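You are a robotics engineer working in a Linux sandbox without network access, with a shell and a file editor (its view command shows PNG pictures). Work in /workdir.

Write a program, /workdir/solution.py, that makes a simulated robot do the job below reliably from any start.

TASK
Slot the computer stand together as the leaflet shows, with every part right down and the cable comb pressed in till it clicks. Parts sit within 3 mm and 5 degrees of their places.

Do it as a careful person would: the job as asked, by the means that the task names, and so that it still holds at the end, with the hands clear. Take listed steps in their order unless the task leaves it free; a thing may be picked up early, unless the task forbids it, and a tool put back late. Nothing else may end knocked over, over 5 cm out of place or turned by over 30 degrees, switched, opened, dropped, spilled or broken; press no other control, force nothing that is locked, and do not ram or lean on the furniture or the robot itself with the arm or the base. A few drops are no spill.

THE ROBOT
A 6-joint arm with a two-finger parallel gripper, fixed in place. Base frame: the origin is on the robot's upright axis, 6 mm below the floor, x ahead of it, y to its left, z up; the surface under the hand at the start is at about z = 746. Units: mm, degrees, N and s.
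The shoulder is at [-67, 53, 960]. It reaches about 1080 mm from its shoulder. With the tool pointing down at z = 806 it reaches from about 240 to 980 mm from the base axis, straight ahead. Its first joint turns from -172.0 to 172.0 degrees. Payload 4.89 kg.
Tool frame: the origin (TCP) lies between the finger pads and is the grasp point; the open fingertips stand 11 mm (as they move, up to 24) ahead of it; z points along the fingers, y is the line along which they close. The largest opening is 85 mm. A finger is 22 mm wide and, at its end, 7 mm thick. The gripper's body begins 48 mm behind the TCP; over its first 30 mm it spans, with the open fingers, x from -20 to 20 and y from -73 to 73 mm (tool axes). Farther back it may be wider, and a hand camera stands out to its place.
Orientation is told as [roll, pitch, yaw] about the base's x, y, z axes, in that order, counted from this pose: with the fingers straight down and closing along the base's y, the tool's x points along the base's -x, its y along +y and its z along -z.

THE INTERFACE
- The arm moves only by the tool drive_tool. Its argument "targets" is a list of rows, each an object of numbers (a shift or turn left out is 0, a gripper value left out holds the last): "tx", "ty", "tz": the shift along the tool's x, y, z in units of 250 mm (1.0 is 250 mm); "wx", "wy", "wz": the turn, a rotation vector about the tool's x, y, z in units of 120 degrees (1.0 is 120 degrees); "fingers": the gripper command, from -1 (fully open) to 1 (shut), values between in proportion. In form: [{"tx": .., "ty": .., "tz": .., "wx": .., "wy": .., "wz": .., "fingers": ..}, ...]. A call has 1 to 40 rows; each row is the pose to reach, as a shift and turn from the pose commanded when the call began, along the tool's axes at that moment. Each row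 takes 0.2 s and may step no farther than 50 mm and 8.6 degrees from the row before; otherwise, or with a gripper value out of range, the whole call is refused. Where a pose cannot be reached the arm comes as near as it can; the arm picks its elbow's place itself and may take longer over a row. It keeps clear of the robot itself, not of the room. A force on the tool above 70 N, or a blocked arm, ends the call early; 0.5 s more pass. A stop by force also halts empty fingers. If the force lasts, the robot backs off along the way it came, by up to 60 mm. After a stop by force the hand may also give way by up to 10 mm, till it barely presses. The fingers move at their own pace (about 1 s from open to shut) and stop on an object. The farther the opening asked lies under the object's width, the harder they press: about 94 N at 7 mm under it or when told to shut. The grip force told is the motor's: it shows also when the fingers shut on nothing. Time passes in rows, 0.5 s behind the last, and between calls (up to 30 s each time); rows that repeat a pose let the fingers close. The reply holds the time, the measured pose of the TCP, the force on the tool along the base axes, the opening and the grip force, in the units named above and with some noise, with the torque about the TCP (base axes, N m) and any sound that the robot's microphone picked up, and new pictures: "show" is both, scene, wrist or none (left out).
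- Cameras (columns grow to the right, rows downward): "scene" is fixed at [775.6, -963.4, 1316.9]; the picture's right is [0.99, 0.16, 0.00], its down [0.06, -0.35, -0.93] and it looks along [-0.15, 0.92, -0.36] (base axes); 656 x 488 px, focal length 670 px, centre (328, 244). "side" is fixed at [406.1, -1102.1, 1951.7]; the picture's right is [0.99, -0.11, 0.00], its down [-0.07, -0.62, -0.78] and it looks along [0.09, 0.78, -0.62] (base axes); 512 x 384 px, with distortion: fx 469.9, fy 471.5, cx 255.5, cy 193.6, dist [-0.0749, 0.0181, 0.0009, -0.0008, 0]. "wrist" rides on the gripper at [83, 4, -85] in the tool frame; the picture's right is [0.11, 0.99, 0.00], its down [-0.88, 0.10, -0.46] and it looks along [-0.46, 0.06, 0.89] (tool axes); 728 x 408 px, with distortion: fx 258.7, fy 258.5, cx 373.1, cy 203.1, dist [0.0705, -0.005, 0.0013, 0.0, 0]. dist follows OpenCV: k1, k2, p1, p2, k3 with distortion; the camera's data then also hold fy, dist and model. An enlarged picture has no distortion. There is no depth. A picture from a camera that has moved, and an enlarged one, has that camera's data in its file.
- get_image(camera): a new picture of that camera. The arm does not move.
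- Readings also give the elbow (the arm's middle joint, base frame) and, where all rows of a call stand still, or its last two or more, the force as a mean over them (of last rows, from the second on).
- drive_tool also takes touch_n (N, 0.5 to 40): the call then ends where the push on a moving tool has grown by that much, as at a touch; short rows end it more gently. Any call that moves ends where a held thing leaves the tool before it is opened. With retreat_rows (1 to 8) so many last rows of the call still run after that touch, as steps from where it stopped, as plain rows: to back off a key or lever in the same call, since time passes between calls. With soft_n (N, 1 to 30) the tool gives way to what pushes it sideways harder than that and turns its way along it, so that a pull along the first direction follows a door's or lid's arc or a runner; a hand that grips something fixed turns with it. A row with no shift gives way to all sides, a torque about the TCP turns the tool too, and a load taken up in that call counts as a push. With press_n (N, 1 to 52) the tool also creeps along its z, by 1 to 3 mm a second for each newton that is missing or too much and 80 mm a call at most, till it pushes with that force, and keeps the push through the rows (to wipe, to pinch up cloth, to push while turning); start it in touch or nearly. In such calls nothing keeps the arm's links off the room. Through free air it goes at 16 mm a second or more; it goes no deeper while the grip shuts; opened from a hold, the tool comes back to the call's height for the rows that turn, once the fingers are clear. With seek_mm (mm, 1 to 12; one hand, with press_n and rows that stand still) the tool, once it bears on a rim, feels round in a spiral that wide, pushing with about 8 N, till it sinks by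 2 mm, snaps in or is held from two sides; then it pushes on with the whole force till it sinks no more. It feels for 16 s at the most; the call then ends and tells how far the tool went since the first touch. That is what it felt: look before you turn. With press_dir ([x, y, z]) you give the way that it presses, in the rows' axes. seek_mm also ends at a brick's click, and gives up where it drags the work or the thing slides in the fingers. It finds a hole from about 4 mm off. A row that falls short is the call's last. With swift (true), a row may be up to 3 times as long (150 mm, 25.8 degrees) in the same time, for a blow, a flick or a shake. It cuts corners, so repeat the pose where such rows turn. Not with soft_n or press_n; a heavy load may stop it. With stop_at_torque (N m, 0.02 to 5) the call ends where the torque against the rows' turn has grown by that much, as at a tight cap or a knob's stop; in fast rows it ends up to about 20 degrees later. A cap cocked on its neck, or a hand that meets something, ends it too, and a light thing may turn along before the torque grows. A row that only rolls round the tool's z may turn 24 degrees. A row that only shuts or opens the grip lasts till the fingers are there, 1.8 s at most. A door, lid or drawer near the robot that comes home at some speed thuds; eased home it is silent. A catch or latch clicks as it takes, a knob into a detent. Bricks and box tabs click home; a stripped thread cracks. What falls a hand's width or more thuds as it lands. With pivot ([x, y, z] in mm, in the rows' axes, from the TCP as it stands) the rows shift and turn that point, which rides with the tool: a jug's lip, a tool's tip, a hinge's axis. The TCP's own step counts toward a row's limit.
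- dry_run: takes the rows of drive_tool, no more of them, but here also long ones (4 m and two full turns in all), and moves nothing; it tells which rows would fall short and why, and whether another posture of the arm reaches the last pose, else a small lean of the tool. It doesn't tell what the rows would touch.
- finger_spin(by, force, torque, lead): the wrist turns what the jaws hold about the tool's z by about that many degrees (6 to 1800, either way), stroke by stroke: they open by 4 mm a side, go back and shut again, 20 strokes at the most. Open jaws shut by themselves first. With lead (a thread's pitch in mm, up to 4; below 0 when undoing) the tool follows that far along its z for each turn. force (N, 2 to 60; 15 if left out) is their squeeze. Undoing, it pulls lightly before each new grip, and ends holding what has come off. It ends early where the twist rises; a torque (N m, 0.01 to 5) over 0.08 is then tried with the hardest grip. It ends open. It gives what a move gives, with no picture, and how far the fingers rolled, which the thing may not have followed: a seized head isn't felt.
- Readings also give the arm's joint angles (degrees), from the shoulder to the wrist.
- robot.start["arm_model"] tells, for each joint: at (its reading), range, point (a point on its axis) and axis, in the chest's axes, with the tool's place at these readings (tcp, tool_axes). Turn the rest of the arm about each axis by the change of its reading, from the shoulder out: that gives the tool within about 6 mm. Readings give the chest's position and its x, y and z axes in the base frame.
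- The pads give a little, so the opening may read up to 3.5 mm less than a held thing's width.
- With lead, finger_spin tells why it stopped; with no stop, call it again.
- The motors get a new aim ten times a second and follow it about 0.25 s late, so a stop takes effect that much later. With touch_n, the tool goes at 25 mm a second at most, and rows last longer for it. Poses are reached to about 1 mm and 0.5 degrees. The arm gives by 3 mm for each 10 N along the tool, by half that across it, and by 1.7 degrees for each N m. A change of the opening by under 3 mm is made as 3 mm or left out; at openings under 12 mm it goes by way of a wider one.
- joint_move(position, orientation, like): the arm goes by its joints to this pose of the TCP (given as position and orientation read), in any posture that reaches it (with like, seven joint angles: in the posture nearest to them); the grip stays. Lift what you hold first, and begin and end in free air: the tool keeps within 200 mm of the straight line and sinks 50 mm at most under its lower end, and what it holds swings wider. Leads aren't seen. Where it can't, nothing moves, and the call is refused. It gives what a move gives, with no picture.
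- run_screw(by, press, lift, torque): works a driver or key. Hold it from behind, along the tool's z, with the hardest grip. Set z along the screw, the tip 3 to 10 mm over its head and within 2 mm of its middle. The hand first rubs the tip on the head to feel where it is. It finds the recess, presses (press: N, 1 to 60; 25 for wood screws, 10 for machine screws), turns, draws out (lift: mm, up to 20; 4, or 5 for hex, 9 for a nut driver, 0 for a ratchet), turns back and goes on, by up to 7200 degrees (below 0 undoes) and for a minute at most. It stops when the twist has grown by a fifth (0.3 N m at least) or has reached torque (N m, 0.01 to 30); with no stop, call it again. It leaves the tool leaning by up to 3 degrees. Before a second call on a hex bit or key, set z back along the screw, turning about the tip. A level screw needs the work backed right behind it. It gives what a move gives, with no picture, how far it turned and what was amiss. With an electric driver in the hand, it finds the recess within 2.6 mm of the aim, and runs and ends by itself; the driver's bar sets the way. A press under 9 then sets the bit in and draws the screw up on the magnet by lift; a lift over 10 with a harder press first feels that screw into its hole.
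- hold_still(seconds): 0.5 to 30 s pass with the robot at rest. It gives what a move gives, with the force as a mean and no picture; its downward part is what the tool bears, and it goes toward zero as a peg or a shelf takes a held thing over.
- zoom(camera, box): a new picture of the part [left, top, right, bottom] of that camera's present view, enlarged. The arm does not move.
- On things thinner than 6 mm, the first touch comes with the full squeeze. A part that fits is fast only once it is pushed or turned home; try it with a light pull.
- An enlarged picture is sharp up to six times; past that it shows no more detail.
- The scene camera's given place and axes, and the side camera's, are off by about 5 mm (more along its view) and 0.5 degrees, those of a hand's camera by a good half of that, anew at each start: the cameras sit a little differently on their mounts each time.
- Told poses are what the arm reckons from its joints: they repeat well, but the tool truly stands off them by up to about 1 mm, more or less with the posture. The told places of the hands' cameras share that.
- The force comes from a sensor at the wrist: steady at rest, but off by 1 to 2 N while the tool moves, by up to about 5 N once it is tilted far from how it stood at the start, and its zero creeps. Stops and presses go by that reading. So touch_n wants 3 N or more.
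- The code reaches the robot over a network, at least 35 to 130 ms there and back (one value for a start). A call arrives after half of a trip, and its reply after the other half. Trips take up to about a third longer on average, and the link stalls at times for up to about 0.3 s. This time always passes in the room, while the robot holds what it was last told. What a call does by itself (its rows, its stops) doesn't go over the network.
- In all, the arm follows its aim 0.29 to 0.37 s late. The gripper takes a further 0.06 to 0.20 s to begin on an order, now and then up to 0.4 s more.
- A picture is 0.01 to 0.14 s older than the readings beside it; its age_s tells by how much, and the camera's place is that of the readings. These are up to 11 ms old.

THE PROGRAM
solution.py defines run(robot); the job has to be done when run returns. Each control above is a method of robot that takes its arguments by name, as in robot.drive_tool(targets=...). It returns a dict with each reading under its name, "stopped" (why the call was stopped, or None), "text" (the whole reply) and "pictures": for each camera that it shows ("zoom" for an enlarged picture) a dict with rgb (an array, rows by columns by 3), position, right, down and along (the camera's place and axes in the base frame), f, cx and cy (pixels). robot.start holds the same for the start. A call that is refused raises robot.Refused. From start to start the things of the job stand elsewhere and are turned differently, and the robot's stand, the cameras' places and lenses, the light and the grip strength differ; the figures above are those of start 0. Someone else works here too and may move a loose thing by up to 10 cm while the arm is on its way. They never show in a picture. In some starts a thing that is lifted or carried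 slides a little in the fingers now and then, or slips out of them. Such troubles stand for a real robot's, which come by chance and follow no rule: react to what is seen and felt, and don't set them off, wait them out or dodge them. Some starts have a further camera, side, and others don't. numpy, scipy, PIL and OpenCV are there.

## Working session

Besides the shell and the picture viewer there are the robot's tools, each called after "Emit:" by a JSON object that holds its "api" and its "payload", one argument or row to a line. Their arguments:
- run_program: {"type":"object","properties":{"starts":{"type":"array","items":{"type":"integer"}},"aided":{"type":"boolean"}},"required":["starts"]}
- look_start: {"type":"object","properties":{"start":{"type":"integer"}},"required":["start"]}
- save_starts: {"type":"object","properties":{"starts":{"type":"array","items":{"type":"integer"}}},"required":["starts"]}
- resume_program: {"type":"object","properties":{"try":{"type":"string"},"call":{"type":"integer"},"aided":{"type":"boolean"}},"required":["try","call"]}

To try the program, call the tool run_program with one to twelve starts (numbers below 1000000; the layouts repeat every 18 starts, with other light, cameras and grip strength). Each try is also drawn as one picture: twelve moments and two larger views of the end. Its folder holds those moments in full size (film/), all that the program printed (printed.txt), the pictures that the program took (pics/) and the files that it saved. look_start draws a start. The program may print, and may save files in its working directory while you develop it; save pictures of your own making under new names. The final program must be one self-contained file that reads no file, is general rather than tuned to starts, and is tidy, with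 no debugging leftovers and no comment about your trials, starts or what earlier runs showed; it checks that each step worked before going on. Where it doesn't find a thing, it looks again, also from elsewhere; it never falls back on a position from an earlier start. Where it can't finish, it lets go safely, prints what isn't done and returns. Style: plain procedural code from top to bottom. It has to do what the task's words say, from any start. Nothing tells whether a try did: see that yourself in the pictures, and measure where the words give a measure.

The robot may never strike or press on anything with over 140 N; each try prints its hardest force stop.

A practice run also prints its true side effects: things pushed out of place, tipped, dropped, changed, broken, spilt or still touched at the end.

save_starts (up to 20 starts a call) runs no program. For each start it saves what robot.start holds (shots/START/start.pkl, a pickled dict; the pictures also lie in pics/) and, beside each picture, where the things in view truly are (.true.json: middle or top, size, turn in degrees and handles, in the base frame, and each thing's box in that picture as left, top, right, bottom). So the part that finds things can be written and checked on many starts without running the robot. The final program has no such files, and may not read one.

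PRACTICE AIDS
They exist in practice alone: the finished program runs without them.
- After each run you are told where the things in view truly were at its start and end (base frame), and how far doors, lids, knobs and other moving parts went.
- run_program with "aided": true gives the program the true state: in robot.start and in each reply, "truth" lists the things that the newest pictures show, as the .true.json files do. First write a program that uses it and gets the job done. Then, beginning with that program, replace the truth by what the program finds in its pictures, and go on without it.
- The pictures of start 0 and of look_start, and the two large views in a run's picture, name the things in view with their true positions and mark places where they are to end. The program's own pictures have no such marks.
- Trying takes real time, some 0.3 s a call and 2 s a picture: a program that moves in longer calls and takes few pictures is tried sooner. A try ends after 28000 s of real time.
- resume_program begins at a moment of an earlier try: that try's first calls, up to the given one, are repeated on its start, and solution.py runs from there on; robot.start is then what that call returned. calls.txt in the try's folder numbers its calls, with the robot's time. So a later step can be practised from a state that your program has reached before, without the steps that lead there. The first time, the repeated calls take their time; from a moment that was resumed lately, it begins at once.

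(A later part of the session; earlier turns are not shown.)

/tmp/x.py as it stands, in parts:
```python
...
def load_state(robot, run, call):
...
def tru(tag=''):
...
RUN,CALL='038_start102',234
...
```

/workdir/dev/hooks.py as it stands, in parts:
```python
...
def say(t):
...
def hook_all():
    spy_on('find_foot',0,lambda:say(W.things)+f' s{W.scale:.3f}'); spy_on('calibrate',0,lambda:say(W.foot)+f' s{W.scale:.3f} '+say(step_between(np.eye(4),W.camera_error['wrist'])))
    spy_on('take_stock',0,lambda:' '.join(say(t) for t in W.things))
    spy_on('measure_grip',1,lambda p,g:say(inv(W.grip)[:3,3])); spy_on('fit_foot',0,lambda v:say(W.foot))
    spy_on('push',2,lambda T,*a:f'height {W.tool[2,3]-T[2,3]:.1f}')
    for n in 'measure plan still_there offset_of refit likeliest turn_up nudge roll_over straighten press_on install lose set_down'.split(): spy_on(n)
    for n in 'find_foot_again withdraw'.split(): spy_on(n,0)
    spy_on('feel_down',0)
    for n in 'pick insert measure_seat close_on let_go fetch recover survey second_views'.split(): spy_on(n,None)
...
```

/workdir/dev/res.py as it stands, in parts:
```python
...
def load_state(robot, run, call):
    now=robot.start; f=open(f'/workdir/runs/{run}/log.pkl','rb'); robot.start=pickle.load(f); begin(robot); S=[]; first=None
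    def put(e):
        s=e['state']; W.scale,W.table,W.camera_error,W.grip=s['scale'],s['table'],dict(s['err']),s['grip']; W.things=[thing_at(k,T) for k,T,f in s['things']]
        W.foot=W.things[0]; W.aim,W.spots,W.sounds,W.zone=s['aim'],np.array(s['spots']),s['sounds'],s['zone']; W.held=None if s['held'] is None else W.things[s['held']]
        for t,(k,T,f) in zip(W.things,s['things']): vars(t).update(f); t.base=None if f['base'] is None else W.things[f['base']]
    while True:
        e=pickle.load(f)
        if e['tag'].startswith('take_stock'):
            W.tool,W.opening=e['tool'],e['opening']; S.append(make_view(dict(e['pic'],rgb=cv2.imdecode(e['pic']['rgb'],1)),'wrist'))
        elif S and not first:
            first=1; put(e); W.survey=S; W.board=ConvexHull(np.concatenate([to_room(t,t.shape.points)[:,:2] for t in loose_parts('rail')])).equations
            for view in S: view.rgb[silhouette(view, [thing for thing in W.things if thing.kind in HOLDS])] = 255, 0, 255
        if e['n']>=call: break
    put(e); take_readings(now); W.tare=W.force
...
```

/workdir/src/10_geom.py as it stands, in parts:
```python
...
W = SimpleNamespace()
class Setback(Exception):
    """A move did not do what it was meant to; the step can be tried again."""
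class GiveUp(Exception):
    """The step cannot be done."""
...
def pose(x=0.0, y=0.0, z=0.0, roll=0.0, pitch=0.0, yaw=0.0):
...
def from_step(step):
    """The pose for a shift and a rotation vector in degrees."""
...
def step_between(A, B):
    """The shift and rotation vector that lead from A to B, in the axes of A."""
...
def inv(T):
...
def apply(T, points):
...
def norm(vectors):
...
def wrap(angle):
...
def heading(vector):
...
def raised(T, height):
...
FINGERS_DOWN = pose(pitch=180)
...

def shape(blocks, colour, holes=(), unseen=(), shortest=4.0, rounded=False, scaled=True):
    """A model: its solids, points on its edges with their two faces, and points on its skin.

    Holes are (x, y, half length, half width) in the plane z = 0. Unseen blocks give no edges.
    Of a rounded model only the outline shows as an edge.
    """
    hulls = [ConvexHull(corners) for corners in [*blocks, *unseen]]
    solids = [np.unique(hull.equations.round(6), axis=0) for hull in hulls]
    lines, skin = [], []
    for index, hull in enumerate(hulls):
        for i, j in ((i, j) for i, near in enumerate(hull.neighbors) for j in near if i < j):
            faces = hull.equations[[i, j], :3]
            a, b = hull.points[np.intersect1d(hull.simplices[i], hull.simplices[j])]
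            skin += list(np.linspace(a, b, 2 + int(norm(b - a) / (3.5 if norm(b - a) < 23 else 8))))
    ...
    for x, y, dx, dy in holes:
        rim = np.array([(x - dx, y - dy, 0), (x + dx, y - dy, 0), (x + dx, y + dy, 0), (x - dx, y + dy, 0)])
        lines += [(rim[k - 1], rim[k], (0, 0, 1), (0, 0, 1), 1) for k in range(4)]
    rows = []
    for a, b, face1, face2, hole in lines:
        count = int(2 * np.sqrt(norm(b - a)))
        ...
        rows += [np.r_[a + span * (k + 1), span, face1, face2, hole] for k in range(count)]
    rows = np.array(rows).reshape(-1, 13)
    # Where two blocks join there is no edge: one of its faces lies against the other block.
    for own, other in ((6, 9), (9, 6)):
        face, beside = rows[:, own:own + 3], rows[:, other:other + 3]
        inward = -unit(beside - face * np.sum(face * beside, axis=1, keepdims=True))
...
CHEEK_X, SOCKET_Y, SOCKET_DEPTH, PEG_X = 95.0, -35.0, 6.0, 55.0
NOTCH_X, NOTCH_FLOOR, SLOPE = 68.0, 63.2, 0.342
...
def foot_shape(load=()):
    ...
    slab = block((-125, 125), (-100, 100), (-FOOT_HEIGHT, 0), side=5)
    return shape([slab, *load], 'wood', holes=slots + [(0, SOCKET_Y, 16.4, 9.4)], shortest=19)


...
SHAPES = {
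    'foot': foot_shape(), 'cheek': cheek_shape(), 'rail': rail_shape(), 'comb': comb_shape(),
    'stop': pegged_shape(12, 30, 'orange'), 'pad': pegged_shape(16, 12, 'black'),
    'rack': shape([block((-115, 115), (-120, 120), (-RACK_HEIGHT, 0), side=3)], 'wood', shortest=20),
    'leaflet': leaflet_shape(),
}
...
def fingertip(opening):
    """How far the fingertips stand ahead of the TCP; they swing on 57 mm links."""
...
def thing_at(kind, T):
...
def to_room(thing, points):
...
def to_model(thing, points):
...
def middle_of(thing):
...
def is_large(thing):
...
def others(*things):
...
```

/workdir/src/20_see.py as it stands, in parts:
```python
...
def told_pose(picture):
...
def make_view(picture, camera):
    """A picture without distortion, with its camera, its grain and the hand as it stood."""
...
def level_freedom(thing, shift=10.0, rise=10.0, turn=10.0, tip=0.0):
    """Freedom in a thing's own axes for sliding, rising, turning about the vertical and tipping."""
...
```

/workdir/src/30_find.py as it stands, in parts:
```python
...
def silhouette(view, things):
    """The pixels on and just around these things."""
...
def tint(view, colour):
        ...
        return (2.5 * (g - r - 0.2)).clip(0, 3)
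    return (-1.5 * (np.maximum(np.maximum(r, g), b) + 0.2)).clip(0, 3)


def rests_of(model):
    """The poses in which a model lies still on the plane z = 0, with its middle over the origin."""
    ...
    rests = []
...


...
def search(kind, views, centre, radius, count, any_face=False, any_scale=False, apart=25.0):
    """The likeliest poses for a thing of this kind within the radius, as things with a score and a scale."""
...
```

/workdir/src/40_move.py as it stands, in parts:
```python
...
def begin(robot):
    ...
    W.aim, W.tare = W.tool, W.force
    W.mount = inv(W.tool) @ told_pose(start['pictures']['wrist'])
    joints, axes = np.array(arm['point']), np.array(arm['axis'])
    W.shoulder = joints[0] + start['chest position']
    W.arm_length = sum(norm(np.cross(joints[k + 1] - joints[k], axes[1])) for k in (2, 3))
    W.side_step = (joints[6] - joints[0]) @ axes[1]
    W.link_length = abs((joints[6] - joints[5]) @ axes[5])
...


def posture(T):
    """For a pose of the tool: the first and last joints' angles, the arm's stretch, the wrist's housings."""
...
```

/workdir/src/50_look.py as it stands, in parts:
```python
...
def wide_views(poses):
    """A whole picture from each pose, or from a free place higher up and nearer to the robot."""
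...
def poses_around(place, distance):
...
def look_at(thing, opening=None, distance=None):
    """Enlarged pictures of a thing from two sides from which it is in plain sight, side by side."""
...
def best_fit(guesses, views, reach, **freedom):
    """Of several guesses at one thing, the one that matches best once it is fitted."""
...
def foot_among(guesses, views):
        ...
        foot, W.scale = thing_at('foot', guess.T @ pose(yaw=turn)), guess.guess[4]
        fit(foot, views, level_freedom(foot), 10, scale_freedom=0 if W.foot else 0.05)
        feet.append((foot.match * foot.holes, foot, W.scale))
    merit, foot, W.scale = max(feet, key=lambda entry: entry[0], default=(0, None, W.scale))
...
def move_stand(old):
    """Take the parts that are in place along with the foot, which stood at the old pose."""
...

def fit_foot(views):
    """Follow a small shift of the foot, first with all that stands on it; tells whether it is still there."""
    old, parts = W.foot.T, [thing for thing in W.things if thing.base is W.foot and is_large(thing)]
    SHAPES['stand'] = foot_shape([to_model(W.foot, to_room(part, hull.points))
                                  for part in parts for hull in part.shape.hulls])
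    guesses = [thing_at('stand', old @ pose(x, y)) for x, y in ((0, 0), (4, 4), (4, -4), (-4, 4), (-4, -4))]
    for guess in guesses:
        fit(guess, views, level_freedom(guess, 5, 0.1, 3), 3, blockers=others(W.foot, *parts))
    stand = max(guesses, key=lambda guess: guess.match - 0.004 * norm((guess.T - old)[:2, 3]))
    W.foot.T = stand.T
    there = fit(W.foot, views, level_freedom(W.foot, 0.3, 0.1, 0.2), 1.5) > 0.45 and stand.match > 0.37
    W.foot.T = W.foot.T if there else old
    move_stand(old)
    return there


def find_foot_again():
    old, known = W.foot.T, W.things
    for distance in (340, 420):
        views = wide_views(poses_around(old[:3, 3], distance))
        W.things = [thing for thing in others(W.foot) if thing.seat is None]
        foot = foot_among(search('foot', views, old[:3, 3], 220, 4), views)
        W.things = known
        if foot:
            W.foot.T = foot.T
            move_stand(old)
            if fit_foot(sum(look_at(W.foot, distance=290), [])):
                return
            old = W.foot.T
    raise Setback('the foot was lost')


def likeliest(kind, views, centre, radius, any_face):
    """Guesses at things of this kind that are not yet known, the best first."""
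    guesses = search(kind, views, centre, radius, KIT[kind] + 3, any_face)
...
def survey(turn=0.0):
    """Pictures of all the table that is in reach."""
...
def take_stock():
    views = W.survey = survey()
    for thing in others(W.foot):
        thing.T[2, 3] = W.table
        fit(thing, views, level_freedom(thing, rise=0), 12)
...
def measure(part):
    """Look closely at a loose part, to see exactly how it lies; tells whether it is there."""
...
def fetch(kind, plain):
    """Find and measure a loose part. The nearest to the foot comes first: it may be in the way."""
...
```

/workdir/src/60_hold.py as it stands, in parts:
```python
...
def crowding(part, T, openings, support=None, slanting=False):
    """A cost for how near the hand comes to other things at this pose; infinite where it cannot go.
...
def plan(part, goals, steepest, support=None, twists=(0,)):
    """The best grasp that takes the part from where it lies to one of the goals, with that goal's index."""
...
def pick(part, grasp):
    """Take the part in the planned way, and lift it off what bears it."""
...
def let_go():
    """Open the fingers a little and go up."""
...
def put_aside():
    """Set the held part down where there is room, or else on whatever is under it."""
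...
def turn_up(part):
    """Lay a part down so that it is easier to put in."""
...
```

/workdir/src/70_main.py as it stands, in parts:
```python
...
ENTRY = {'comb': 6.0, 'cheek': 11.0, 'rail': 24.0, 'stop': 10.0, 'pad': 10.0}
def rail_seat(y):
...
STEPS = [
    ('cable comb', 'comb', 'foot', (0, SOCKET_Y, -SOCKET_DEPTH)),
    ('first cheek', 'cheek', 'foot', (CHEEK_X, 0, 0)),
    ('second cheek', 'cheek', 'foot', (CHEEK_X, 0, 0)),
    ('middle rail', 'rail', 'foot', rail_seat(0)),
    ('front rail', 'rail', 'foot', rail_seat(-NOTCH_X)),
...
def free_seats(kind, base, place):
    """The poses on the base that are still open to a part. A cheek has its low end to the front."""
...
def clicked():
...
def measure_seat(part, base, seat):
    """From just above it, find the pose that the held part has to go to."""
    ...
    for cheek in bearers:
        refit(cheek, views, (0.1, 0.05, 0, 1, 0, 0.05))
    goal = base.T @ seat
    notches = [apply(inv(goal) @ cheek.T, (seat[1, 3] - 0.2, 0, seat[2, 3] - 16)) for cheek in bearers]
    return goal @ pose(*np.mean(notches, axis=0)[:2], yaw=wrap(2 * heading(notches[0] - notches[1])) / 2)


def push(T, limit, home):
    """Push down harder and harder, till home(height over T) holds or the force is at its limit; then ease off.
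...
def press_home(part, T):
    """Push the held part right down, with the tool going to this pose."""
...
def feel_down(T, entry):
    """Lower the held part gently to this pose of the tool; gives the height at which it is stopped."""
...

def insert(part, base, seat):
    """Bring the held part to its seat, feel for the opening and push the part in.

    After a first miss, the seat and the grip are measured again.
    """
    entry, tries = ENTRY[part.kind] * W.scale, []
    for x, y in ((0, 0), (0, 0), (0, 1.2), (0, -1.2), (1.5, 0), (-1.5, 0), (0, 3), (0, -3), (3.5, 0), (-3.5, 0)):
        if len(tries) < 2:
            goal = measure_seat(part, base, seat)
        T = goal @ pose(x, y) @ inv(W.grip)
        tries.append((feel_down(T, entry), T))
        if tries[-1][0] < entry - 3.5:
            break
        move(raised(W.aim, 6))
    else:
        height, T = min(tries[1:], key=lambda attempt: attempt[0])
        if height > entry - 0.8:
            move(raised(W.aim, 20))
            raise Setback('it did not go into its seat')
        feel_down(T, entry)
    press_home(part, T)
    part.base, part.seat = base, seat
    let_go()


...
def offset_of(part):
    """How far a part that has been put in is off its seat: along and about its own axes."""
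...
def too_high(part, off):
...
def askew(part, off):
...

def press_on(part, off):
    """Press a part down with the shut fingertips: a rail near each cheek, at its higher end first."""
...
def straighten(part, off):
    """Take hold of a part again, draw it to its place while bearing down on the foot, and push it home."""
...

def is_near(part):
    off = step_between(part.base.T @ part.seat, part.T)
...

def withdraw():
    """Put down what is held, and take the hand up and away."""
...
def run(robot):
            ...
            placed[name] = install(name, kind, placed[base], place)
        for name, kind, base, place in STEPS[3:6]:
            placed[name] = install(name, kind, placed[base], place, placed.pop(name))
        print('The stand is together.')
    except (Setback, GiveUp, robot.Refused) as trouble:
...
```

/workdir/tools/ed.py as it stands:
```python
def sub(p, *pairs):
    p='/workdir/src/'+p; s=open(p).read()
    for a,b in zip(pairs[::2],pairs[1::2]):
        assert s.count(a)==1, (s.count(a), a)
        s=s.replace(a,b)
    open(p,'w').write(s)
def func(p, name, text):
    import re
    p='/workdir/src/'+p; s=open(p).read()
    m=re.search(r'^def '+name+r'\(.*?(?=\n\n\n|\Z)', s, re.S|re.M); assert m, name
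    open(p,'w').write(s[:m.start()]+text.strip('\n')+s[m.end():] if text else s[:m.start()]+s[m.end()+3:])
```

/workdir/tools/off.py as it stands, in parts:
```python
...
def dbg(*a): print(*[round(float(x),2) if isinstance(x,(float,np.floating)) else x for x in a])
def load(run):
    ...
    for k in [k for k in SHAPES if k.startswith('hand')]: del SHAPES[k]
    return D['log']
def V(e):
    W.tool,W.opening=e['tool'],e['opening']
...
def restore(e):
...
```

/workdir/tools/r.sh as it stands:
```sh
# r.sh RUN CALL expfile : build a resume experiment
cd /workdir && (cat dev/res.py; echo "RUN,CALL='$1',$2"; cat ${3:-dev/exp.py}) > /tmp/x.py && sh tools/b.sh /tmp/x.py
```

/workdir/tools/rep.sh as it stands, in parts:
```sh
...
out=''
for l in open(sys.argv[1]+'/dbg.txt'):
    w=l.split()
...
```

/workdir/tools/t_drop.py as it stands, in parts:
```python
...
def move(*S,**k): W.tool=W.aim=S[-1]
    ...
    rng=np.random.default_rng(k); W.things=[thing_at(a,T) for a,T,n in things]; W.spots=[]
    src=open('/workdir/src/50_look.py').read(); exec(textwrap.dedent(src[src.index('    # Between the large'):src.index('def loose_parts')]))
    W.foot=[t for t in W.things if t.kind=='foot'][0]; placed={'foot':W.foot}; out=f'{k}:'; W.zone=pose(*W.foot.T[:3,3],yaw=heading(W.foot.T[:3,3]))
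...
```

```bash
cd /workdir && python3 - <<'E'
exec(open('tools/ed.py').read())
sub('30_find.py','''    return (-1.5 * (np.maximum(np.maximum(r, g), b) + 0.2)).clip(0, 3)
''','''    # Unlike a shadow on the table or on wood, a black thing has the hue of the black gripper.
    dark = (-2.5 * np.maximum(np.maximum(r, g), b)).clip(0, 1.5)
    r, g, b = r - W.black[0], g - W.black[1], b - W.black[2]
    return dark / (1 + ((r - b - 0.05) / 0.22) ** 4 + ((g - (r + b) / 2) / 0.1) ** 4)
''')
sub('40_move.py','''    W.mount = inv(W.tool) @ told_pose(start['pictures']['wrist'])
''','''    W.mount = inv(W.tool) @ told_pose(start['pictures']['wrist'])
    view = make_view(start['pictures']['wrist'], 'wrist')
    gripper = cv2.erode(silhouette(view, [view.hand]) * view.filled, np.ones((25, 25))) > 0
    W.black = np.log(np.median(view.rgb[gripper], axis=0) + 8)
''')
E
cat > tools/t_pad.py <<'E'
exec(open('/workdir/tools/off.py').read())
import os
R={}
for d in sorted(glob.glob('/workdir/runs/0[23]*')):
    if os.path.exists(d+'/log.pkl') and d.split('/')[-1][:3] in ('020','021','022','023','037','038'): R[d.split('start')[-1]]=d
new=tint
def old(view,colour):
    level = np.percentile(view.rgb[::4, ::4], 70); return (-1.5*(np.log((view.rgb + 8) / (level + 8)).max(2)+0.2)).clip(0,3)
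for k,d in list(R.items())[int(sys.argv[1])::2]:
    L=load(d); S=[e for e in L if e['tag'].startswith('take_stock')]; restore(next(e for e in L if e['n']>S[-1]['n'])); views=[V(e) for e in S]; del L
    P=[middle_of(t) for t in W.things if t.kind=='pad']+[np.array([273,683,753.])]*(k=='104'); W.things=[t for t in W.things if t.kind!='pad']
    W.zone=pose(*W.foot.T[:3, 3], yaw=heading(W.foot.T[:3, 3])); out=k.rjust(4)+f' {W.black[0]-W.black[2]:+.2f}'
    for tint in (old,new):
        out+=' |'+' '.join(f'{g.score:.2f}'+('*' if min(norm(P-middle_of(g)))<8 else '') for g in search('pad',views,W.foot.T[:3,3],700,4))
    print(out,flush=True)
E
(python3 tools/t_pad.py 0 > /tmp/p0 & python3 tools/t_pad.py 1 >/tmp/p1; wait); cat /tmp/p0 /tmp/p1 | sed 's/0\././g'
```

```text
   0 +.33 |.61 .43* |.51 .44*
  14 +.18 |.46* |.52* .52*
  11 +.04 |.50* .32* |.56* .32*
   2 +.29 |.51* .38* |.55* .43*
   9 +.14 |.44* .44* |.49* .45*
  13 +.26 |.49* .44* |.47* .41*
   3 +.29 |.54* .46* |.58* .50*
   5 +.07 |.50* .35 |.50* .35
   8 +.39 |.51* .49* |.57* .29*
  20 +.09 |.53* .39* |.57* .39*
 102 +.08 |.54* .47* |.55* .51*
 104 +.29 |.35* |.47* .46*
 106 +.08 |.59* .50* |.62* .52*
 108 +.21 |.55* .44* |.60* .48*
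  12 +.10 |.56* .52* |.56* .50*
   1 +.28 |.40* .39* |.49* .39*
  17 +.30 |.40* .34* |.46* .40*
   6 +.23 |.57* .45* |.62* .56*
  10 +.06 |.56* .35* |.58* .43*
  15 +.04 |.57* .44* |.60* .49*
   4 +.23 |.53* .48* |.58* .39*
   7 +.06 |.52* .45* |.54* .47*
  16 +.03 |.53* .49* |.55* .52*
 101 +.23 |.45* .26* |.51* .30*
 103 +.42 |.54* .49* |.53* .36*
 105 +.07 |.49* .46* |.57* .49*
 107 +.25 |.49* .40* |.56* .51*
 109 +.16 |.47* .46* |.53* .45*
```

```bash
cd /workdir && python3 - <<'E'
exec(open('tools/ed.py').read())
sub('30_find.py','/ 0.22) ** 4','/ 0.24) ** 4')
sub('40_move.py','''    view = make_view(start['pictures']['wrist'], 'wrist')
    gripper = cv2.erode(silhouette(view, [view.hand]) * view.filled, np.ones((25, 25))) > 0
    W.black = np.log(np.median(view.rgb[gripper], axis=0) + 8)
''','')
sub('30_find.py','''def rests_of(model):''','''def gripper_colour(views):
    pixels = [view.rgb[cv2.erode(silhouette(view, [view.hand]) * view.filled, np.ones((25, 25))) > 0]
              for view in views]
    return np.log(np.median(np.concatenate(pixels), axis=0) + 8)


def rests_of(model):''')
sub('50_look.py','''    views = W.survey = survey()
''','''    views = W.survey = survey()
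    W.black = gripper_colour(views)
''')
s=open('tools/off.py').read()
s=s.replace("    return D['log']\n","    S=[V(e) for e in D['log'] if e['tag'].startswith('take_stock')]\n    if S: W.black=gripper_colour(S)\n    return D['log']\n"); open('tools/off.py','w').write(s)
s=open('dev/res.py').read()
s=s.replace("W.survey=S;","W.survey=S; W.black=gripper_colour(S);"); open('dev/res.py','w').write(s)
E
sed -i "s/for tint in (old,new)/for tint in (new,)/; s/else '')/else str(middle_of(g).round()))/" tools/t_pad.py
(python3 tools/t_pad.py 0 > /tmp/p0 & python3 tools/t_pad.py 1 >/tmp/p1; wait); cat /tmp/p0 /tmp/p1 | sed 's/0\././g' | paste - - - -; python3 - <<'E'
import json,glob
for k in (0,5):
    print({tuple(t['centre']) for f in glob.glob(f'/workdir/shots/{k}/pics/*.true.json') for t in json.load(open(f))['things'] if t['name']=='rest pad'})
E
cat tools/t_meas.py
```

```text
   0 +.21 |.59[495. 502. 763.] .45*	  14 +.07 |.50* .49*	  11 +.02 |.57* .33*	   2 +.14 |.54* .41*
   9 +.02 |.48* .46*	  13 +.06 |.53* .44*	   3 +.20 |.56* .48*	   5 +.12 |.58* .47[335. 557. 754.]
   8 +.22 |.57* .56*	  20 -.02 |.56* .39*	 102 +.05 |.56* .50*	 104 +.24 |.46* .46*
 106 +.01 |.62* .51*	 108 +.20 |.59* .47*	  12 +.00 |.57* .56*	   1 +.00 |.45* .40*
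  17 +.12 |.47* .44*	   6 +.09 |.62* .55*	  10 +.01 |.59* .40*	  15 -.03 |.58* .51*
   4 +.16 |.57* .47*	   7 -.01 |.52* .47*	  16 -.04 |.52* .50*	 101 +.16 |.52* .33*
 103 +.31 |.57* .54*	 105 -.00 |.57* .54*	 107 +.14 |.54* .49*	 109 -.01 |.49* .48*
{(494.0, 503.0, 764.0), (371.0, 397.0, 757.0)}
{(336.0, 557.0, 754.0), (536.0, 489.0, 760.0)}
exec(open('/workdir/tools/off.py').read())
for run in sys.argv[1:]:
    L=load(run); groups=[]
    for i,e in enumerate(L):
        if e['tag'] in('stop','pad','comb') or e['tag'].endswith('/measure'):
            if i and L[i-1]['tag']==e['tag'] and len(groups[-1])<2: groups[-1].append(e)
            else: groups.append([e])
    out=run[9:]
    for g in groups:
        restore(g[0]); vs=[V(e) for e in g]
        tr=true_things(g[-1]['truth'])
        if not tr or g[0]['pic']['f']<1000: continue
        u=min(tr,key=lambda t:norm(project(vs[-1],middle_of(t)[None])[0][0]-np.array(vs[-1].rgb.shape[1::-1])/2)+99*(t.shape.radius>50)); k=u.kind
        if u.shape.radius>50: continue
        W.things=[t for t in W.things if t.kind!=k or norm(middle_of(t)-middle_of(u))>15]
        t0=time.time(); f=search(k,vs,middle_of(u)+[4,-5,0],25,8,True,apart=0)
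        for i,t in enumerate(f): t.i=i; fit(t,vs,level_freedom(t,rise=1.0),3)
        f.sort(key=lambda t:-t.match-.3*t.score)
        out+=f' |{k}'
        for t in f[:2]: out+=f' [#{t.i} {t.score:.2f} m{t.match:.2f} d{norm(middle_of(t)-middle_of(u)):.0f} l{lean_of(t.T):.0f}]'
    print(out,flush=True)
```

```bash
cd /workdir; cat > tools/t_pad2.py <<'E'
exec(open('/workdir/tools/off.py').read())
import os
for d in sorted(glob.glob('/workdir/runs/03[78]*')+glob.glob('/workdir/runs/02[12]*'))[int(sys.argv[1])::2]:
    M=[re.match(r'(\d+) +measure pad\((-?\d+),(-?\d+),(\d+) l(\d+) s([\d.]+) m([\d.]+).*-> (\w+)',l) for l in open(d+'/dbg.txt')]; M=[m.groups() for m in M if m]
    if not M: continue
    L=load(d); out=d[14:].replace('_start','/')
    for n,x,y,z,l,s,m,ok in M:
        g=[e for e in L if int(n)-5<=e['n']<=int(n) and e['tag'].endswith('/measure')][-2:]
        if len(g)<2: continue
        restore(g[0]); P=np.array([x,y,z],float); W.things=[t for t in W.things if t.kind!='pad' or norm(middle_of(t)-P)>15]
        vs=[[V(e)] for e in g]; look_at=lambda *a:vs; p=thing_at('pad',pose(*P+[3,-3,0])); r=measure(p)
        out+=f' [{ok[0]}{s[1:]}>{str(r)[0]}{p.score:.2f}'+(f' d{norm(middle_of(p)-P):.0f} m{m}>{p.match:.2f}' if r and (norm(middle_of(p)-P)>1.2 or ok=='False') else '')+']'
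    print(out,flush=True)
E
(python3 tools/t_pad2.py 0 > /tmp/p0 & python3 tools/t_pad2.py 1 >/tmp/p1; wait); cat /tmp/p0 /tmp/p1 | sed 's/0\././g' | paste - - -
```

```text
021/12 [T.56>T.00] [T.53>T.54]	021/17 [T.40>T.00] [T.35>T.00]	021/6 [T.59>T.00] [T.43>T.00] [T.47>T.00]
022/15 [T.00>T.00] [T.00>T.00] [T.38>T.00] [T.37>T.48 d2 m.79>.82]	037/1 [T.39>T.51] [T.00>T.00] [F.00>F.00] [T.38>T.00] [T.38>T.55]	037/16 [T.00>T.00] [T.42>T.00]
037/4 [T.49>T.00] [T.59>T.00]	038/101 [T.00>T.00] [T.61>T.00]	038/103 [T.00>T.00] [T.00>T.00]
038/105 [T.27>T.00] [T.38>T.55]	038/107 [T.00>T.00] [T.00>T.00] [T.39>T.53] [T.00>T.00] [T.00>T.00]	038/109 [T.39>T.54] [T.00>T.00]
021/11 [T.50>T.00] [T.32>T.62]	021/14 [T.47>T.53] [F.31>F.00] [F.29>T.48 d28 m.37>.92] [T.32>T.00]	021/2 [T.50>T.52] [T.38>T.52]
021/9 [T.45>T.49] [T.44>T.00]	022/13 [T.00>T.00] [T.44>T.49]	037/15 [T.37>T.49] [T.00>T.00]
037/2 [T.00>T.52] [T.00>T.00]	037/6 [T.00>T.00] [T.00>T.00]	038/104 [F.20>F.00] [F.19>F.00] [F.20>F.00] [F.17>T.00 d34 m.00>.69] [F.20>T.00 d25 m.00>.81] [F.19>T.00 d35 m.00>.76] [F.17>F.00] [T.38>T.46] [F.25>T.32 d20 m.00>.83] [F.23>F.00] [F.19>F.00] [F.15>F.00] [F.15>F.00] [F.17>T.00 d26 m.00>.81] [F.16>T.00 d31 m.00>.72]
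038/106 [T.36>T.49] [T.49>T.54]	038/108 [T.00>T.00] [T.00>T.00]	
```

```bash
cd /workdir && python3 - <<'E'
exec(open('tools/ed.py').read())
sub('10_geom.py','''def shape(blocks, colour, holes=(), unseen=(), shortest=4.0, rounded=False, scaled=True):''','''def shape(blocks, colour, holes=(), unseen=(), shortest=4.0, rounded=False, scaled=True, sways=False):''',
'''    Of a rounded model only the outline shows as an edge.
''','''    Of a rounded model only the outline shows as an edge. Of one that sways along x above z = 0,
    only the edges along x count there.
''',
'''    rows = np.array(rows).reshape(-1, 13)
''','''    rows = np.array(rows).reshape(-1, 13)
    if sways:
        rows = rows[(rows[:, 2] < 8) | (np.abs(rows[:, 3]) > 2)]
''',
'''(0, SOCKET_Y, 16.4, 9.4)], shortest=19)''','''(0, SOCKET_Y, 16.4, 9.4)], shortest=19, sways=True)''')
func('50_look.py','fit_foot','''
def fit_foot(views):
    """Follow a small shift of the foot, with all that stands on it; tells whether it is still there."""
    old, parts = W.foot.T, [thing for thing in W.things if thing.base is W.foot and is_large(thing)]
    SHAPES['stand'] = foot_shape([to_model(W.foot, to_room(part, hull.points))
                                  for part in parts for hull in part.shape.hulls])
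    guesses = [thing_at('stand', old @ pose(x, y)) for x, y in product((0, 4, -4), repeat=2)]
    for guess in guesses:
        fit(guess, views, level_freedom(guess, 5, 0.1, 3), 3, blockers=others(W.foot, *parts))
        guess.score = guess.match + 0.3 * (guess.holes + guess.ends) - 0.008 * norm((guess.T - old)[:2, 3])
    stand = max(guesses, key=lambda guess: guess.score)
    if stand.match < 0.42:
        return False
    W.foot.T = stand.T
    fit(W.foot, views, level_freedom(W.foot, 0.3, 0.1, 0.2), 1.5)
    move_stand(old)
    return True
''')
E
cat > tools/t_foot.py <<'E'
exec(open('/workdir/tools/off.py').read())
from itertools import groupby
_fit=fit; G=[]
def fit(t,*a,**k):
    if t.kind=='stand': G.append(t)
    return _fit(t,*a,**k)
END={'101':(748,284),'102':(579,300),'104':(467,477),'105':(688,379),'107':(572,510)}
for run in sys.argv[1:]:
    L=load('/workdir/runs/'+run); out=[]; E=[]; t0=time.time()
    for tag,g in groupby(L,key=lambda e:e['tag']):
        g=list(g)
        if not (tag.endswith('measure_seat') or tag.endswith('offset_of')): continue
        if run[-3:]=='101' and 322<g[0]['n']<680 or run[-3:]=='104' and g[0]['n']<150: continue
        g=g[:6]; views=[V(e) for e in g]; tr=END.get(run[-3:]) or [t for e in g for t in e['truth'] or [] if t['name']=='stand foot'][-1]['centre'][:2]
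        r=[]
        for sh in (0,4):
            restore(g[-1]); old=W.foot.T; W.foot.T=old@pose(sh,-sh*.7); move_stand(old); G.clear(); fit_foot(views); b=max(G,key=lambda t:t.score)
            r+=[norm(middle_of(W.foot)[:2]-tr),b.match]
        E.append(r)
        if max(r[::2])>2.2 or min(r[1::2])<0.5: print(' ',g[-1]['n'],tag[-12:],np.array(r),f'h{b.holes:.2f} e{b.ends:.2f}')
    E=np.array(E); print(run,'rms',np.sqrt((E[:,::2]**2).mean(0)),'max',E[:,::2].max(0),'minmatch',E[:,1::2].min(0),f'{(time.time()-t0)/len(E)/2:.1f}s',flush=True)
E
(python3 tools/t_foot.py 038_start101 038_start104 037_start15 037_start1 037_start6 > /tmp/p0 & python3 tools/t_foot.py 038_start102 038_start105 037_start16 037_start2 037_start4 >/tmp/p1; wait); cat /tmp/p0 /tmp/p1 | sed 's/0\././g'
```

```text
  63 measure_seat [2.22 .88 2.22 .88] h.88 e.89
  78 ll/offset_of [2.29 .84 2.29 .83] h.71 e.83
  138 measure_seat [2.27 .89 2.84 .74] h.62 e.66
  156 ll/offset_of [2.61 .87 2.61 .87] h.64 e.85
  176 measure_seat [2.32 .95 2.36 .95] h.55 e.95
  239 measure_seat [2.3  .96 2.29 .96] h.13 e.94
038_start101 rms [1.66 1.7 ] max [2.61 2.84] minmatch [.51 .51] .6s
  427 measure_seat [1.49 .81 7.4  .81] h.13 e.55
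038_start104 rms [.63 1.87] max [1.49 7.4 ] minmatch [.67 .67] .6s
037_start15 rms [.9 .9] max [1.33 1.37] minmatch [.57 .57] .6s
037_start1 rms [1.07 1.08] max [1.68 1.73] minmatch [.68 .67] .6s
  149 ll/offset_of [2.25 .91 2.35 .91] h.75 e.90
  170 measure_seat [2.52 .73 1.91 .73] h.59 e.65
  189 ll/offset_of [2.34 .86 2.32 .86] h.63 e.83
  231 ll/offset_of [2.54 .91 2.61 .91] h.86 e.92
  270 ll/offset_of [2.51 .9  2.48 .9 ] h.79 e.90
  290 measure_seat [2.19 .96 2.21 .96] h.89 e.95
  310 ll/offset_of [2.5  .85 2.92 .85] h.73 e.83
  326 measure_seat [2.46 .9  2.39 .9 ] h.69 e.92
  342 ll/offset_of [2.74 .86 2.71 .85] h.62 e.86
  390 measure_seat [2.68 .9  2.63 .9 ] h.88 e.93
037_start6 rms [2.22 2.21] max [2.74 2.92] minmatch [.73 .73] .6s
038_start102 rms [.36 .36] max [.69 .69] minmatch [.66 .66] .6s
038_start105 rms [.42 .42] max [.66 .67] minmatch [.57 .57] .6s
  358 ll/offset_of [5.9  .19 9.63 .18] h.38 e.39
037_start16 rms [1.55 2.24] max [5.9  9.63] minmatch [.19 .18] .6s
  486 measure_seat [1.01 .59 2.3  .59] h.65 e.71
037_start2 rms [.99 1.13] max [1.61 2.3 ] minmatch [.59 .59] .6s
  290 measure_seat [1.51 .85 2.38 .8 ] h.59 e.30
  385 measure_seat [.8  .85 2.75 .83] h.45 e.68
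037_start4 rms [.98 1.18] max [1.63 2.75] minmatch [.7  .68] .6s
```

```bash
cd /workdir && python3 - <<'E'
exec(open('tools/ed.py').read())
sub('50_look.py','''        fit(foot, views, level_freedom(foot), 10, scale_freedom=0 if W.foot else 0.05)
        feet.append((foot.match * foot.holes, foot, W.scale))''','''        fit(foot, views, level_freedom(foot), 10, scale_freedom=0.05)
        feet.append((foot.match * foot.holes, foot, W.scale))''',
'if stand.match < 0.42:','if stand.match < 0.42 or stand.ends < 0.25:')
func('50_look.py','find_foot_again','''
def find_foot_again():
    """Find the foot after it has been pushed; it is taken to have turned by less than a right angle."""
    for distance in (340, 420):
        old, known = W.foot.T, W.things
        views = wide_views(poses_around(old[:3, 3], distance))
        W.things = [thing for thing in others(W.foot) if not thing.base]
        guesses = search('foot', views, old[:3, 3], 220, 4)
        foot, W.things = best_fit(guesses, views, 10, rise=0.3), known
        if foot:
            W.foot.T = pose(*foot.T[:2, 3], old[2, 3], yaw=heading(foot.T[:2, 0] * (foot.T[:2, 0] @ old[:2, 0])))
            move_stand(old)
            if fit_foot(sum(look_at(W.foot, distance=290), [])):
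                return
            wrong, W.foot.T = W.foot.T, old
            move_stand(wrong)
    raise Setback('the foot was lost')
''')
E
sed -i 's/if max(r\[::2\])>2.2 or min(r\[1::2\])<0.5/if b.ends<0.5/' tools/t_foot.py
(python3 tools/t_foot.py 038_start101 038_start104 037_start15 037_start1 038_start107 > /tmp/p0 & python3 tools/t_foot.py 038_start102 038_start105 037_start16 037_start2 037_start4 >/tmp/p1; wait); cat /tmp/p0 /tmp/p1 | sed 's/0\././g; s/ rms.*//'
cat > /tmp/a.py <<'E'
exec(open('/workdir/tools/off.py').read())
from itertools import groupby
for run in ('038_start101','038_start104','037_start16'):
    L=load('/workdir/runs/'+run)
    for tag,g in groupby(L,key=lambda e:e['tag']):
        g=list(g)
        if not tag.endswith('find_foot_again'): continue
        g=[e for e in g[:3] if e['pic']['f']<300]; views=[V(e) for e in g]; restore(g[-1]); W.things=[t for t in others(W.foot) if not t.base]
        G=search('foot',views,W.foot.T[:3,3],220,4); print(run,g[0]['n'],len(g),say(best_fit(G,views,10,rise=.3)),[round(x.score,2) for x in G])
E
python3 /tmp/a.py
```

```text
038_start101
  338 ll/offset_of [.7  .7  .84 .68] h.72 e.37
  504 ll/offset_of [.73 .67 .78 .67] h.62 e.41
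038_start104
037_start15
  485 ll/offset_of [1.68 .77 1.73 .78] h.62 e.49
037_start1
  350 ll/offset_of [.81 .82 1.32 .8 ] h.64 e.45
038_start107
038_start102
038_start105
  358 ll/offset_of [5.9  .19 9.63 .18] h.38 e.39
  489 ll/offset_of [.2  .72 .27 .71] h.44 e.42
037_start16
  428 measure_seat [1.56 .86 1.55 .86] h.68 e.29
037_start2
  290 measure_seat [1.51 .85 2.38 .8 ] h.59 e.30
037_start4
038_start101 310 3 foot(748,285,746 l0 s0.39 m0.42 h0.26 e0.32) [np.float64(0.39), np.float64(0.34), np.float64(0.31), np.float64(0.31)]
038_start101 669 3 foot(748,285,746 l0 s0.50 m0.50 h0.29 e0.32) [np.float64(0.5), np.float64(0.4), np.float64(0.36), np.float64(0.34)]
038_start104 144 3 foot(467,477,750 l0 s0.69 m0.83 h0.56 e0.89) [np.float64(0.69), np.float64(0.37), np.float64(0.34), np.float64(0.32)]
038_start104 429 3 foot(467,477,750 l0 s0.32 m0.43 h0.13 e0.31) [np.float64(0.32), np.float64(0.32), np.float64(0.29), np.float64(0.28)]
```

```bash
cd /workdir && python3 - <<'E'
exec(open('tools/ed.py').read())
func('50_look.py','move_stand','')
func('50_look.py','fit_foot','''
def fit_foot(views, places=()):
    """Fit the foot with all that stands on it, near where it was or one of these poses; tells whether it shows."""
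    old, parts = W.foot.T, [thing for thing in W.things if thing.base is W.foot and is_large(thing)]
    SHAPES['stand'] = foot_shape([to_model(W.foot, to_room(part, hull.points))
                                  for part in parts for hull in part.shape.hulls])
    guesses = [thing_at('stand', T @ pose(x, y)) for T, x, y in product([old, *places], (0, 4, -4), (0, 4, -4))]
    for guess in guesses:
        fit(guess, views, level_freedom(guess, 5, 0.1, 3), 3, blockers=others(W.foot, *parts))
        guess.score = guess.match + 0.3 * (guess.holes + guess.ends) - 0.008 * min(8, norm((guess.T - old)[:2, 3]))
    stand = max(guesses, key=lambda guess: guess.score)
    if stand.match < 0.42:
        return False
    W.foot.T = stand.T
    fit(W.foot, views, level_freedom(W.foot, 0.3, 0.1, 0.2), 1.5)
    for thing in W.things:
        if thing.base:
            thing.T = W.foot.T @ inv(old) @ thing.T
    return True
''')
func('50_look.py','find_foot_again','''
def find_foot_again():
    """Find the foot after it has been pushed; it is taken to have turned by less than a right angle."""
    for distance in (340, 420):
        old, known = W.foot.T, W.things
        views = wide_views(poses_around(old[:3, 3], distance))
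        W.things = [thing for thing in others(W.foot) if not thing.base]
        guesses, W.things = search('foot', views, old[:3, 3], 160, 6), known
        places = [pose(*guess.T[:2, 3], old[2, 3], yaw=heading(guess.T[:2, 0] * (guess.T[:2, 0] @ old[:2, 0])))
                  for guess in guesses]
        if fit_foot(views, places) and fit_foot(sum(look_at(W.foot, distance=290), [])):
            return
    raise Setback('the foot was lost')
''')
E
cat > /tmp/a.py <<'E'
exec(open('/workdir/tools/off.py').read())
from itertools import groupby
for run in ('038_start101','038_start104','037_start16'):
    L=load('/workdir/runs/'+run)
    for tag,g in groupby(L,key=lambda e:e['tag']):
        g=list(g)
        if not tag.endswith('find_foot_again'): continue
        g=[e for e in g[:3] if e['pic']['f']<300]; views=[V(e) for e in g]; restore(g[-1])
        D=pose(40,-50)@W.foot.T@pose(yaw=15)@inv(W.foot.T)
        for t in W.things:
            if t.base or t is W.foot: t.T=D@t.T
        wide_views=lambda *a:views; look_at=lambda *a,**k:[views]
        try: find_foot_again(); print(run,say(W.foot),heading(W.foot.T[:,0]))
        except Setback as e: print(e)
E
python3 /tmp/a.py; grep -n move_stand src/* 
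```

```text
038_start101 foot(748,285,745 l0 s0.00 m0.63 h0.60 e0.61) 34.80426824195571
the foot was lost
038_start104 foot(467,477,750 l0 s0.00 m0.84 h0.65 e0.90) -36.001948889642115
038_start104 foot(467,477,750 l0 s0.00 m0.57 h0.35 e0.55) -36.64087020367746
```

```bash
cd /workdir && cp -r src src_ctx6 && python3 - <<'E'
exec(open('tools/ed.py').read())
func('70_main.py','refit','''
def refit(thing, views, freedom, rolls=(0,)):
    """Fit a part that is in place again, starting from each of these rolls, if it shows well enough."""
    guesses = [thing_at(thing.kind, thing.T @ pose(roll=roll)) for roll in rolls]
    merits = [fit(guess, views, freedom, 3, blockers=others(thing)) for guess in guesses] - 0.01 * np.abs(rolls)
    best = guesses[np.argmax(merits)]
    thing.T, thing.evidence = best.T if best.match > 0.55 else thing.T, best.evidence
''')
sub('70_main.py','''        refit(cheek, views, (0.1, 0.05, 0, 1, 0, 0.05))
    goal = base.T @ seat
    notches = [apply(inv(goal) @ cheek.T, (seat[1, 3] - 0.2, 0, seat[2, 3] - 16)) for cheek in bearers]
    return goal @ pose(*np.mean(notches, axis=0)[:2], yaw=wrap(2 * heading(notches[0] - notches[1])) / 2)
''','''        refit(cheek, views, (0.1, 0.05, 0, 1, 0, 0.05), (0, 2.5, -2.5))
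    goal = base.T @ seat
    hazy, clear = (apply(inv(goal) @ cheek.T, (seat[1, 3] - 0.2, 0, seat[2, 3] - 16))
                   for cheek in sorted(bearers, key=lambda cheek: cheek.evidence))
    x, y, _ = (hazy + clear) / 2
    # Once a rail ties them, both cheeks lean like the one that shows better.
    if any(thing.kind == 'rail' and thing.base for thing in W.things):
        x = clear[0] - np.copysign(CHEEK_X * W.scale, clear[0])
    return goal @ pose(x, y, yaw=wrap(2 * heading(clear - hazy)) / 2)
''')
E
cat > tools/t_seat.py <<'E'
exec(open('/workdir/tools/off.py').read())
from itertools import groupby
travel=lambda *a:None; find_foot_again=lambda:None
for run in sys.argv[1:]:
    L=load('/workdir/runs/'+run); out=run
    for tag,g in groupby(L,key=lambda e:e['tag']):
        g=list(g); restore(g[0]); T={}
        tr=[t for e in g for t in e['truth'] or []]
        def true(name,near):
            c=[np.array(t['centre']) for t in tr if name in t['name'] and 'board' not in t['name']]
            return min(c,key=lambda c:norm(c-near)) if c else near*np.nan
        if tag.endswith('measure_seat') and W.held and W.held.kind=='rail':
            vs=[V(e) for e in g]; wide_view=lambda:vs[0]; zoomed_views=lambda *a:vs[1:-2]; close_views=lambda *a:vs[-2:]
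            p=W.held; seat=min([s for y in (0,68,-68) for s in free_seats('rail',W.foot,rail_seat(y))],key=lambda s:norm(step_between(W.foot.T@s,p.T)[[0,1,5]]))
            goal=measure_seat(p,W.foot,seat); C=[t for t in W.things if t.kind=='cheek']; N=np.mean([apply(c.T,(seat[1,3],0,seat[2,3]-16)) for c in C],0); ax=p.T[:3,0]
            f=true('foot',W.foot.T[:3,3]); ch=np.mean([true('side cheek',middle_of(c)) for c in C],0)
            need=(f+(ch-f)*(seat[2,3]-20)/48-true('rail',middle_of(p)))@(ax*[1,1,0])
            out+=f' S[{(N-p.T[:3,3])[:2]@ax[:2]:.1f} {(goal-p.T)[:2,3]@ax[:2]:.1f} t{need:.1f}]'
        if tag.endswith('offset_of') and len(g)==6:
            vs=[V(e) for e in g]; look_at=lambda *a:[vs[:3],vs[3:]]
            m=[re.match(r'\d+ +offset_of rail\((-?\d+),(-?\d+),(\d+)',l) for l in open(f'/workdir/runs/{run}/dbg.txt') if l.startswith(str(g[-1]['n'])+' ')]; m=[x for x in m if x]
            if not m: continue
            p=min([t for t in W.things if t.kind=='rail' and t.base],key=lambda t:norm(middle_of(t)-np.array(m[0].groups(),float)))
            try: off=offset_of(p)
            except Setback: out+=' lost'; continue
            out+=f' {off[0]:.1f}/{(true("rail",middle_of(p))-true("foot",W.foot.T[:3,3]))[:2]@p.T[:2,0]:.1f}'
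    print(out,flush=True)
E
(python3 tools/t_seat.py 038_start101 037_start15 037_start1 037_start6 > /tmp/p0 & python3 tools/t_seat.py 038_start102 037_start16 037_start2 037_start4 >/tmp/p1; wait); cat /tmp/p0 /tmp/p1 | sed 's/0\././g; s/\/nan//g'
```

```text
038_start101 S[.2 .2 tnan] S[-.6 -.5 tnan] S[2.6 -1.3 tnan] S[-7.1 -6.9 tnan] S[-.1 -.4 tnan] S[-.0 -.3 tnan] S[-.1 .2 tnan] S[-4.7 -4.9 tnan] S[-.2 -.4 tnan] S[.7 4.5 tnan]
037_start15 S[.2 .2 t.3] 1.2/.7 S[.1 -.2 t-.3] S[-.1 -.5 t.3] -.7/-.2
037_start1 S[.8 .8 t.2] .3/.0 S[-.1 -.2 t-.8] -.4/1.0 S[1.1 .1 t.7] -.2/-.9
037_start6 S[-.0 -.0 t-.4] .5/.0 S[-.4 -.4 t-.2] -.9/-.0 S[1.2 .7 t2.4] 1.0/-.7
038_start102 S[.2 .2 tnan] .3 S[-.9 -.3 tnan] S[-1.4 -4.4 tnan]
037_start16 S[-.4 -.4 t-.6] -1.2/.0 S[-.7 -.8 t-1.4] -.7/1.1 S[1.7 1.7 t1.5] S[-3.8 -4.1 t-.3] -.3/.3
037_start2 S[-.3 -.3 t-.6] S[.4 -.4 t-.6] -1.1/-1.8 S[1.0 2.1 t1.4]
037_start4 S[-.0 -.0 t.0] .2/.0 S[.5 .6 t1.3] .4/-.5 S[-.8 -.9 t-1.7] -.1/.1
```

```bash
cd /workdir; python3 - <<'E'
exec(open('tools/ed.py').read())
func('70_main.py','insert','''
def insert(part, base, seat):
    """Bring the held part to its seat, feel for the opening and push the part in.

    After a first miss, the seat and the grip are measured again.
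    """
    entry, tries = ENTRY[part.kind] * W.scale, []
    for x, y in ((0, 0), (0, 0), (0, 1.2), (0, -1.2), (1.5, 0), (-1.5, 0), (0, 3), (0, -3), (3.5, 0), (-3.5, 0)):
        if len(tries) < 2:
            goal = measure_seat(part, base, seat)
        T = goal @ pose(x, y) @ inv(W.grip)
        tries.append((feel_down(T, entry), T))
        if tries[-1][0] < entry - 3.5 or sticks():
            break
    else:
        height, T = min(tries[1:], key=lambda attempt: attempt[0])
        if height > entry - 0.8:
            move(raised(W.aim, 20))
            raise Setback('it did not go into its seat')
        feel_down(T, entry)
    press_home(part, T)
    part.base, part.seat = base, seat
    let_go()
''')
sub('70_main.py','''def insert(part, base, seat):''','''def sticks():
    """Lift the held part a little. If its seat holds on to it, it is in the mouth: it goes back there."""
    start = W.aim
    move(raised(start, 6), raised(start, 6), stride=3.1)
    stuck = (W.force - W.tare)[2] < -3.2
    if stuck:
        move(start, stride=3.1)
    return stuck


def insert(part, base, seat):''')
func('70_main.py','press_on','''
def press_and_draw(T):
    """Bear down on a rail and draw it lengthwise, against the hold of its joints, till the tool is at T."""
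    for _ in range(22):
        (along, across, load), short = (W.tare - W.force) @ T[:3, :3], step_between(W.tool, T)[0]
        pull = along * np.sign(short)
        if load > 46 and (abs(short) < 0.5 or pull > 36):
            break
        draw = np.copysign(np.clip(1.5 * abs(short), 0, 1.6), short) * (pull < 0.8 * load + 2)
        if move(W.aim @ pose(draw, -0.1 * across, np.clip((50 - load) / 2.8, -2, 5)), stride=2.6):
            break
    move(pose(*(W.tool - T)[:3, 3]) @ T, stride=4)


def press_on(part, off):
    """Press a part down with the shut fingertips.

    A rail is pressed near each cheek. The side to which the frame leans comes first, and is drawn upright.
    """
    goal, top = part.base.T @ part.seat, part.shape.skin[:, 2].max() * W.scale
    spots, sway = [(0, 0)], off[0] * (abs(off[0]) > 1)
    if part.kind == 'rail':
        first = np.copysign(80 * W.scale, sway or -off[4])
        spots = [(first, sway), (-first, 0)]
    for x, sway in spots:
        poses = [goal @ pose(x, 0, top + fingertip(0), yaw=yaw) @ FINGERS_DOWN for yaw in (0, 180)]
        T = min(poses, key=lambda T: crowding(part, T, [0], part.base) + abs(posture(T).last) / 100)
        start = pose(*sway * goal[:3, 0]) @ T
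        if crowding(part, start, [0]) == np.inf:
            continue
        travel(raised(start, 30), 0)
        move(start, stride=3, touch_n=5)
        if part.kind == 'rail':
            press_and_draw(T)
        else:
            push(T, 64 if part.kind == 'comb' else 42, lambda height: part.kind == 'comb' and clicked())
        move(raised(W.aim, 40), stride=15)
''')
func('70_main.py','install','''
def is_near(part, off):
    """Whether a part with this offset is within the tolerance, at both its ends."""
    ends = np.array([(1, 0, 0), (-1, 0, 0)]) * 50 * is_large(part)
    return (norm(apply(from_step(off), ends) - ends).max() < 2.8 and norm(off[3:]) < 4
            and (part.kind != 'comb' or clicked()))


def correct(part, off, count):
    """Try to bring a part that is off its seat there; count such tries have gone before."""
    if part.kind == 'rail' and count and off[2] + abs(np.radians(off[4])) * CHEEK_X > 6:
        # Its notch has missed a cheek: it counts as loose, to be taken out and put in again.
        part.base = part.seat = None
    elif part.kind in ('rail', 'comb') or part.kind != 'cheek' and too_high(part, off) and count % 2 == 0:
        press_on(part, off)
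    else:
        straighten(part, off)


def install(name, kind, base, place, part=None, polish=2):
    """Do one step, or go on with a part that is in already, until the part is seen to sit right.

    A part that is within the tolerance, but not well within it, is corrected up to polish times.
    """
    trouble, corrections = 'it does not sit right', 0
    for _ in range(12):
        try:
            if part is None or all(thing is not part for thing in W.things) or not (W.held or part.base):
                part, seats = fetch(kind, plain=name == 'middle rail'), free_seats(kind, base, place)
                grasp = plan(part, [base.T @ seat for seat in seats], 56 if kind == 'cheek' else 31, base)
                if not grasp:
                    turn_up(part)
                    continue
                pick(part, grasp)
                insert(part, base, seats[grasp.index])
            off = offset_of(part)
            if is_near(part, off) and (corrections >= polish or not (too_high(part, off) or askew(part, off))):
                return part
            corrections += 1
            correct(part, off, corrections - 1)
        except Setback as setback:
            trouble = str(setback)
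            put_aside() if W.held else let_go()
    raise GiveUp(trouble)
''')
s=open('src/70_main.py').read()
i=s.index('def is_near(part):'); j=s.index('def withdraw'); s=s[:i]+s[j:]
s=s.replace('''        for name, kind, base, place in STEPS[3:6]:
            placed[name] = install(name, kind, placed[base], place, placed.pop(name))
''','''        # Setting one rail right can lift another, so they are checked twice more.
        for polish, (name, kind, base, place) in product((1, 0), STEPS[3:6]):
            placed[name] = install(name, kind, placed[base], place, placed.pop(name), polish)
''')
open('src/70_main.py','w').write(s)
E
cat > dev/exp.py <<'E'
def _run(robot):
    load_state(robot, RUN, CALL)
    rail=min([t for t in W.things if t.kind=='rail' and t.base],key=lambda t:t.seat[1,3])
    install('front rail','rail',W.foot,rail_seat(-NOTCH_X),rail); tru('front')
    install('rear rail','rail',W.foot,rail_seat(NOTCH_X)); tru('rear')
E
sed -i "s/spy_on('fit_foot',0,lambda v:/spy_on('fit_foot',0,lambda *v:/; s/spy_on('feel_down',0)/spy_on('feel_down',0); spy_on('sticks',0); spy_on('press_and_draw',0,lambda T:say(step_between(W.tool,T)[:3]))/" dev/hooks.py; sh tools/r.sh 038_start102 234
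```

```text
(no output)
```

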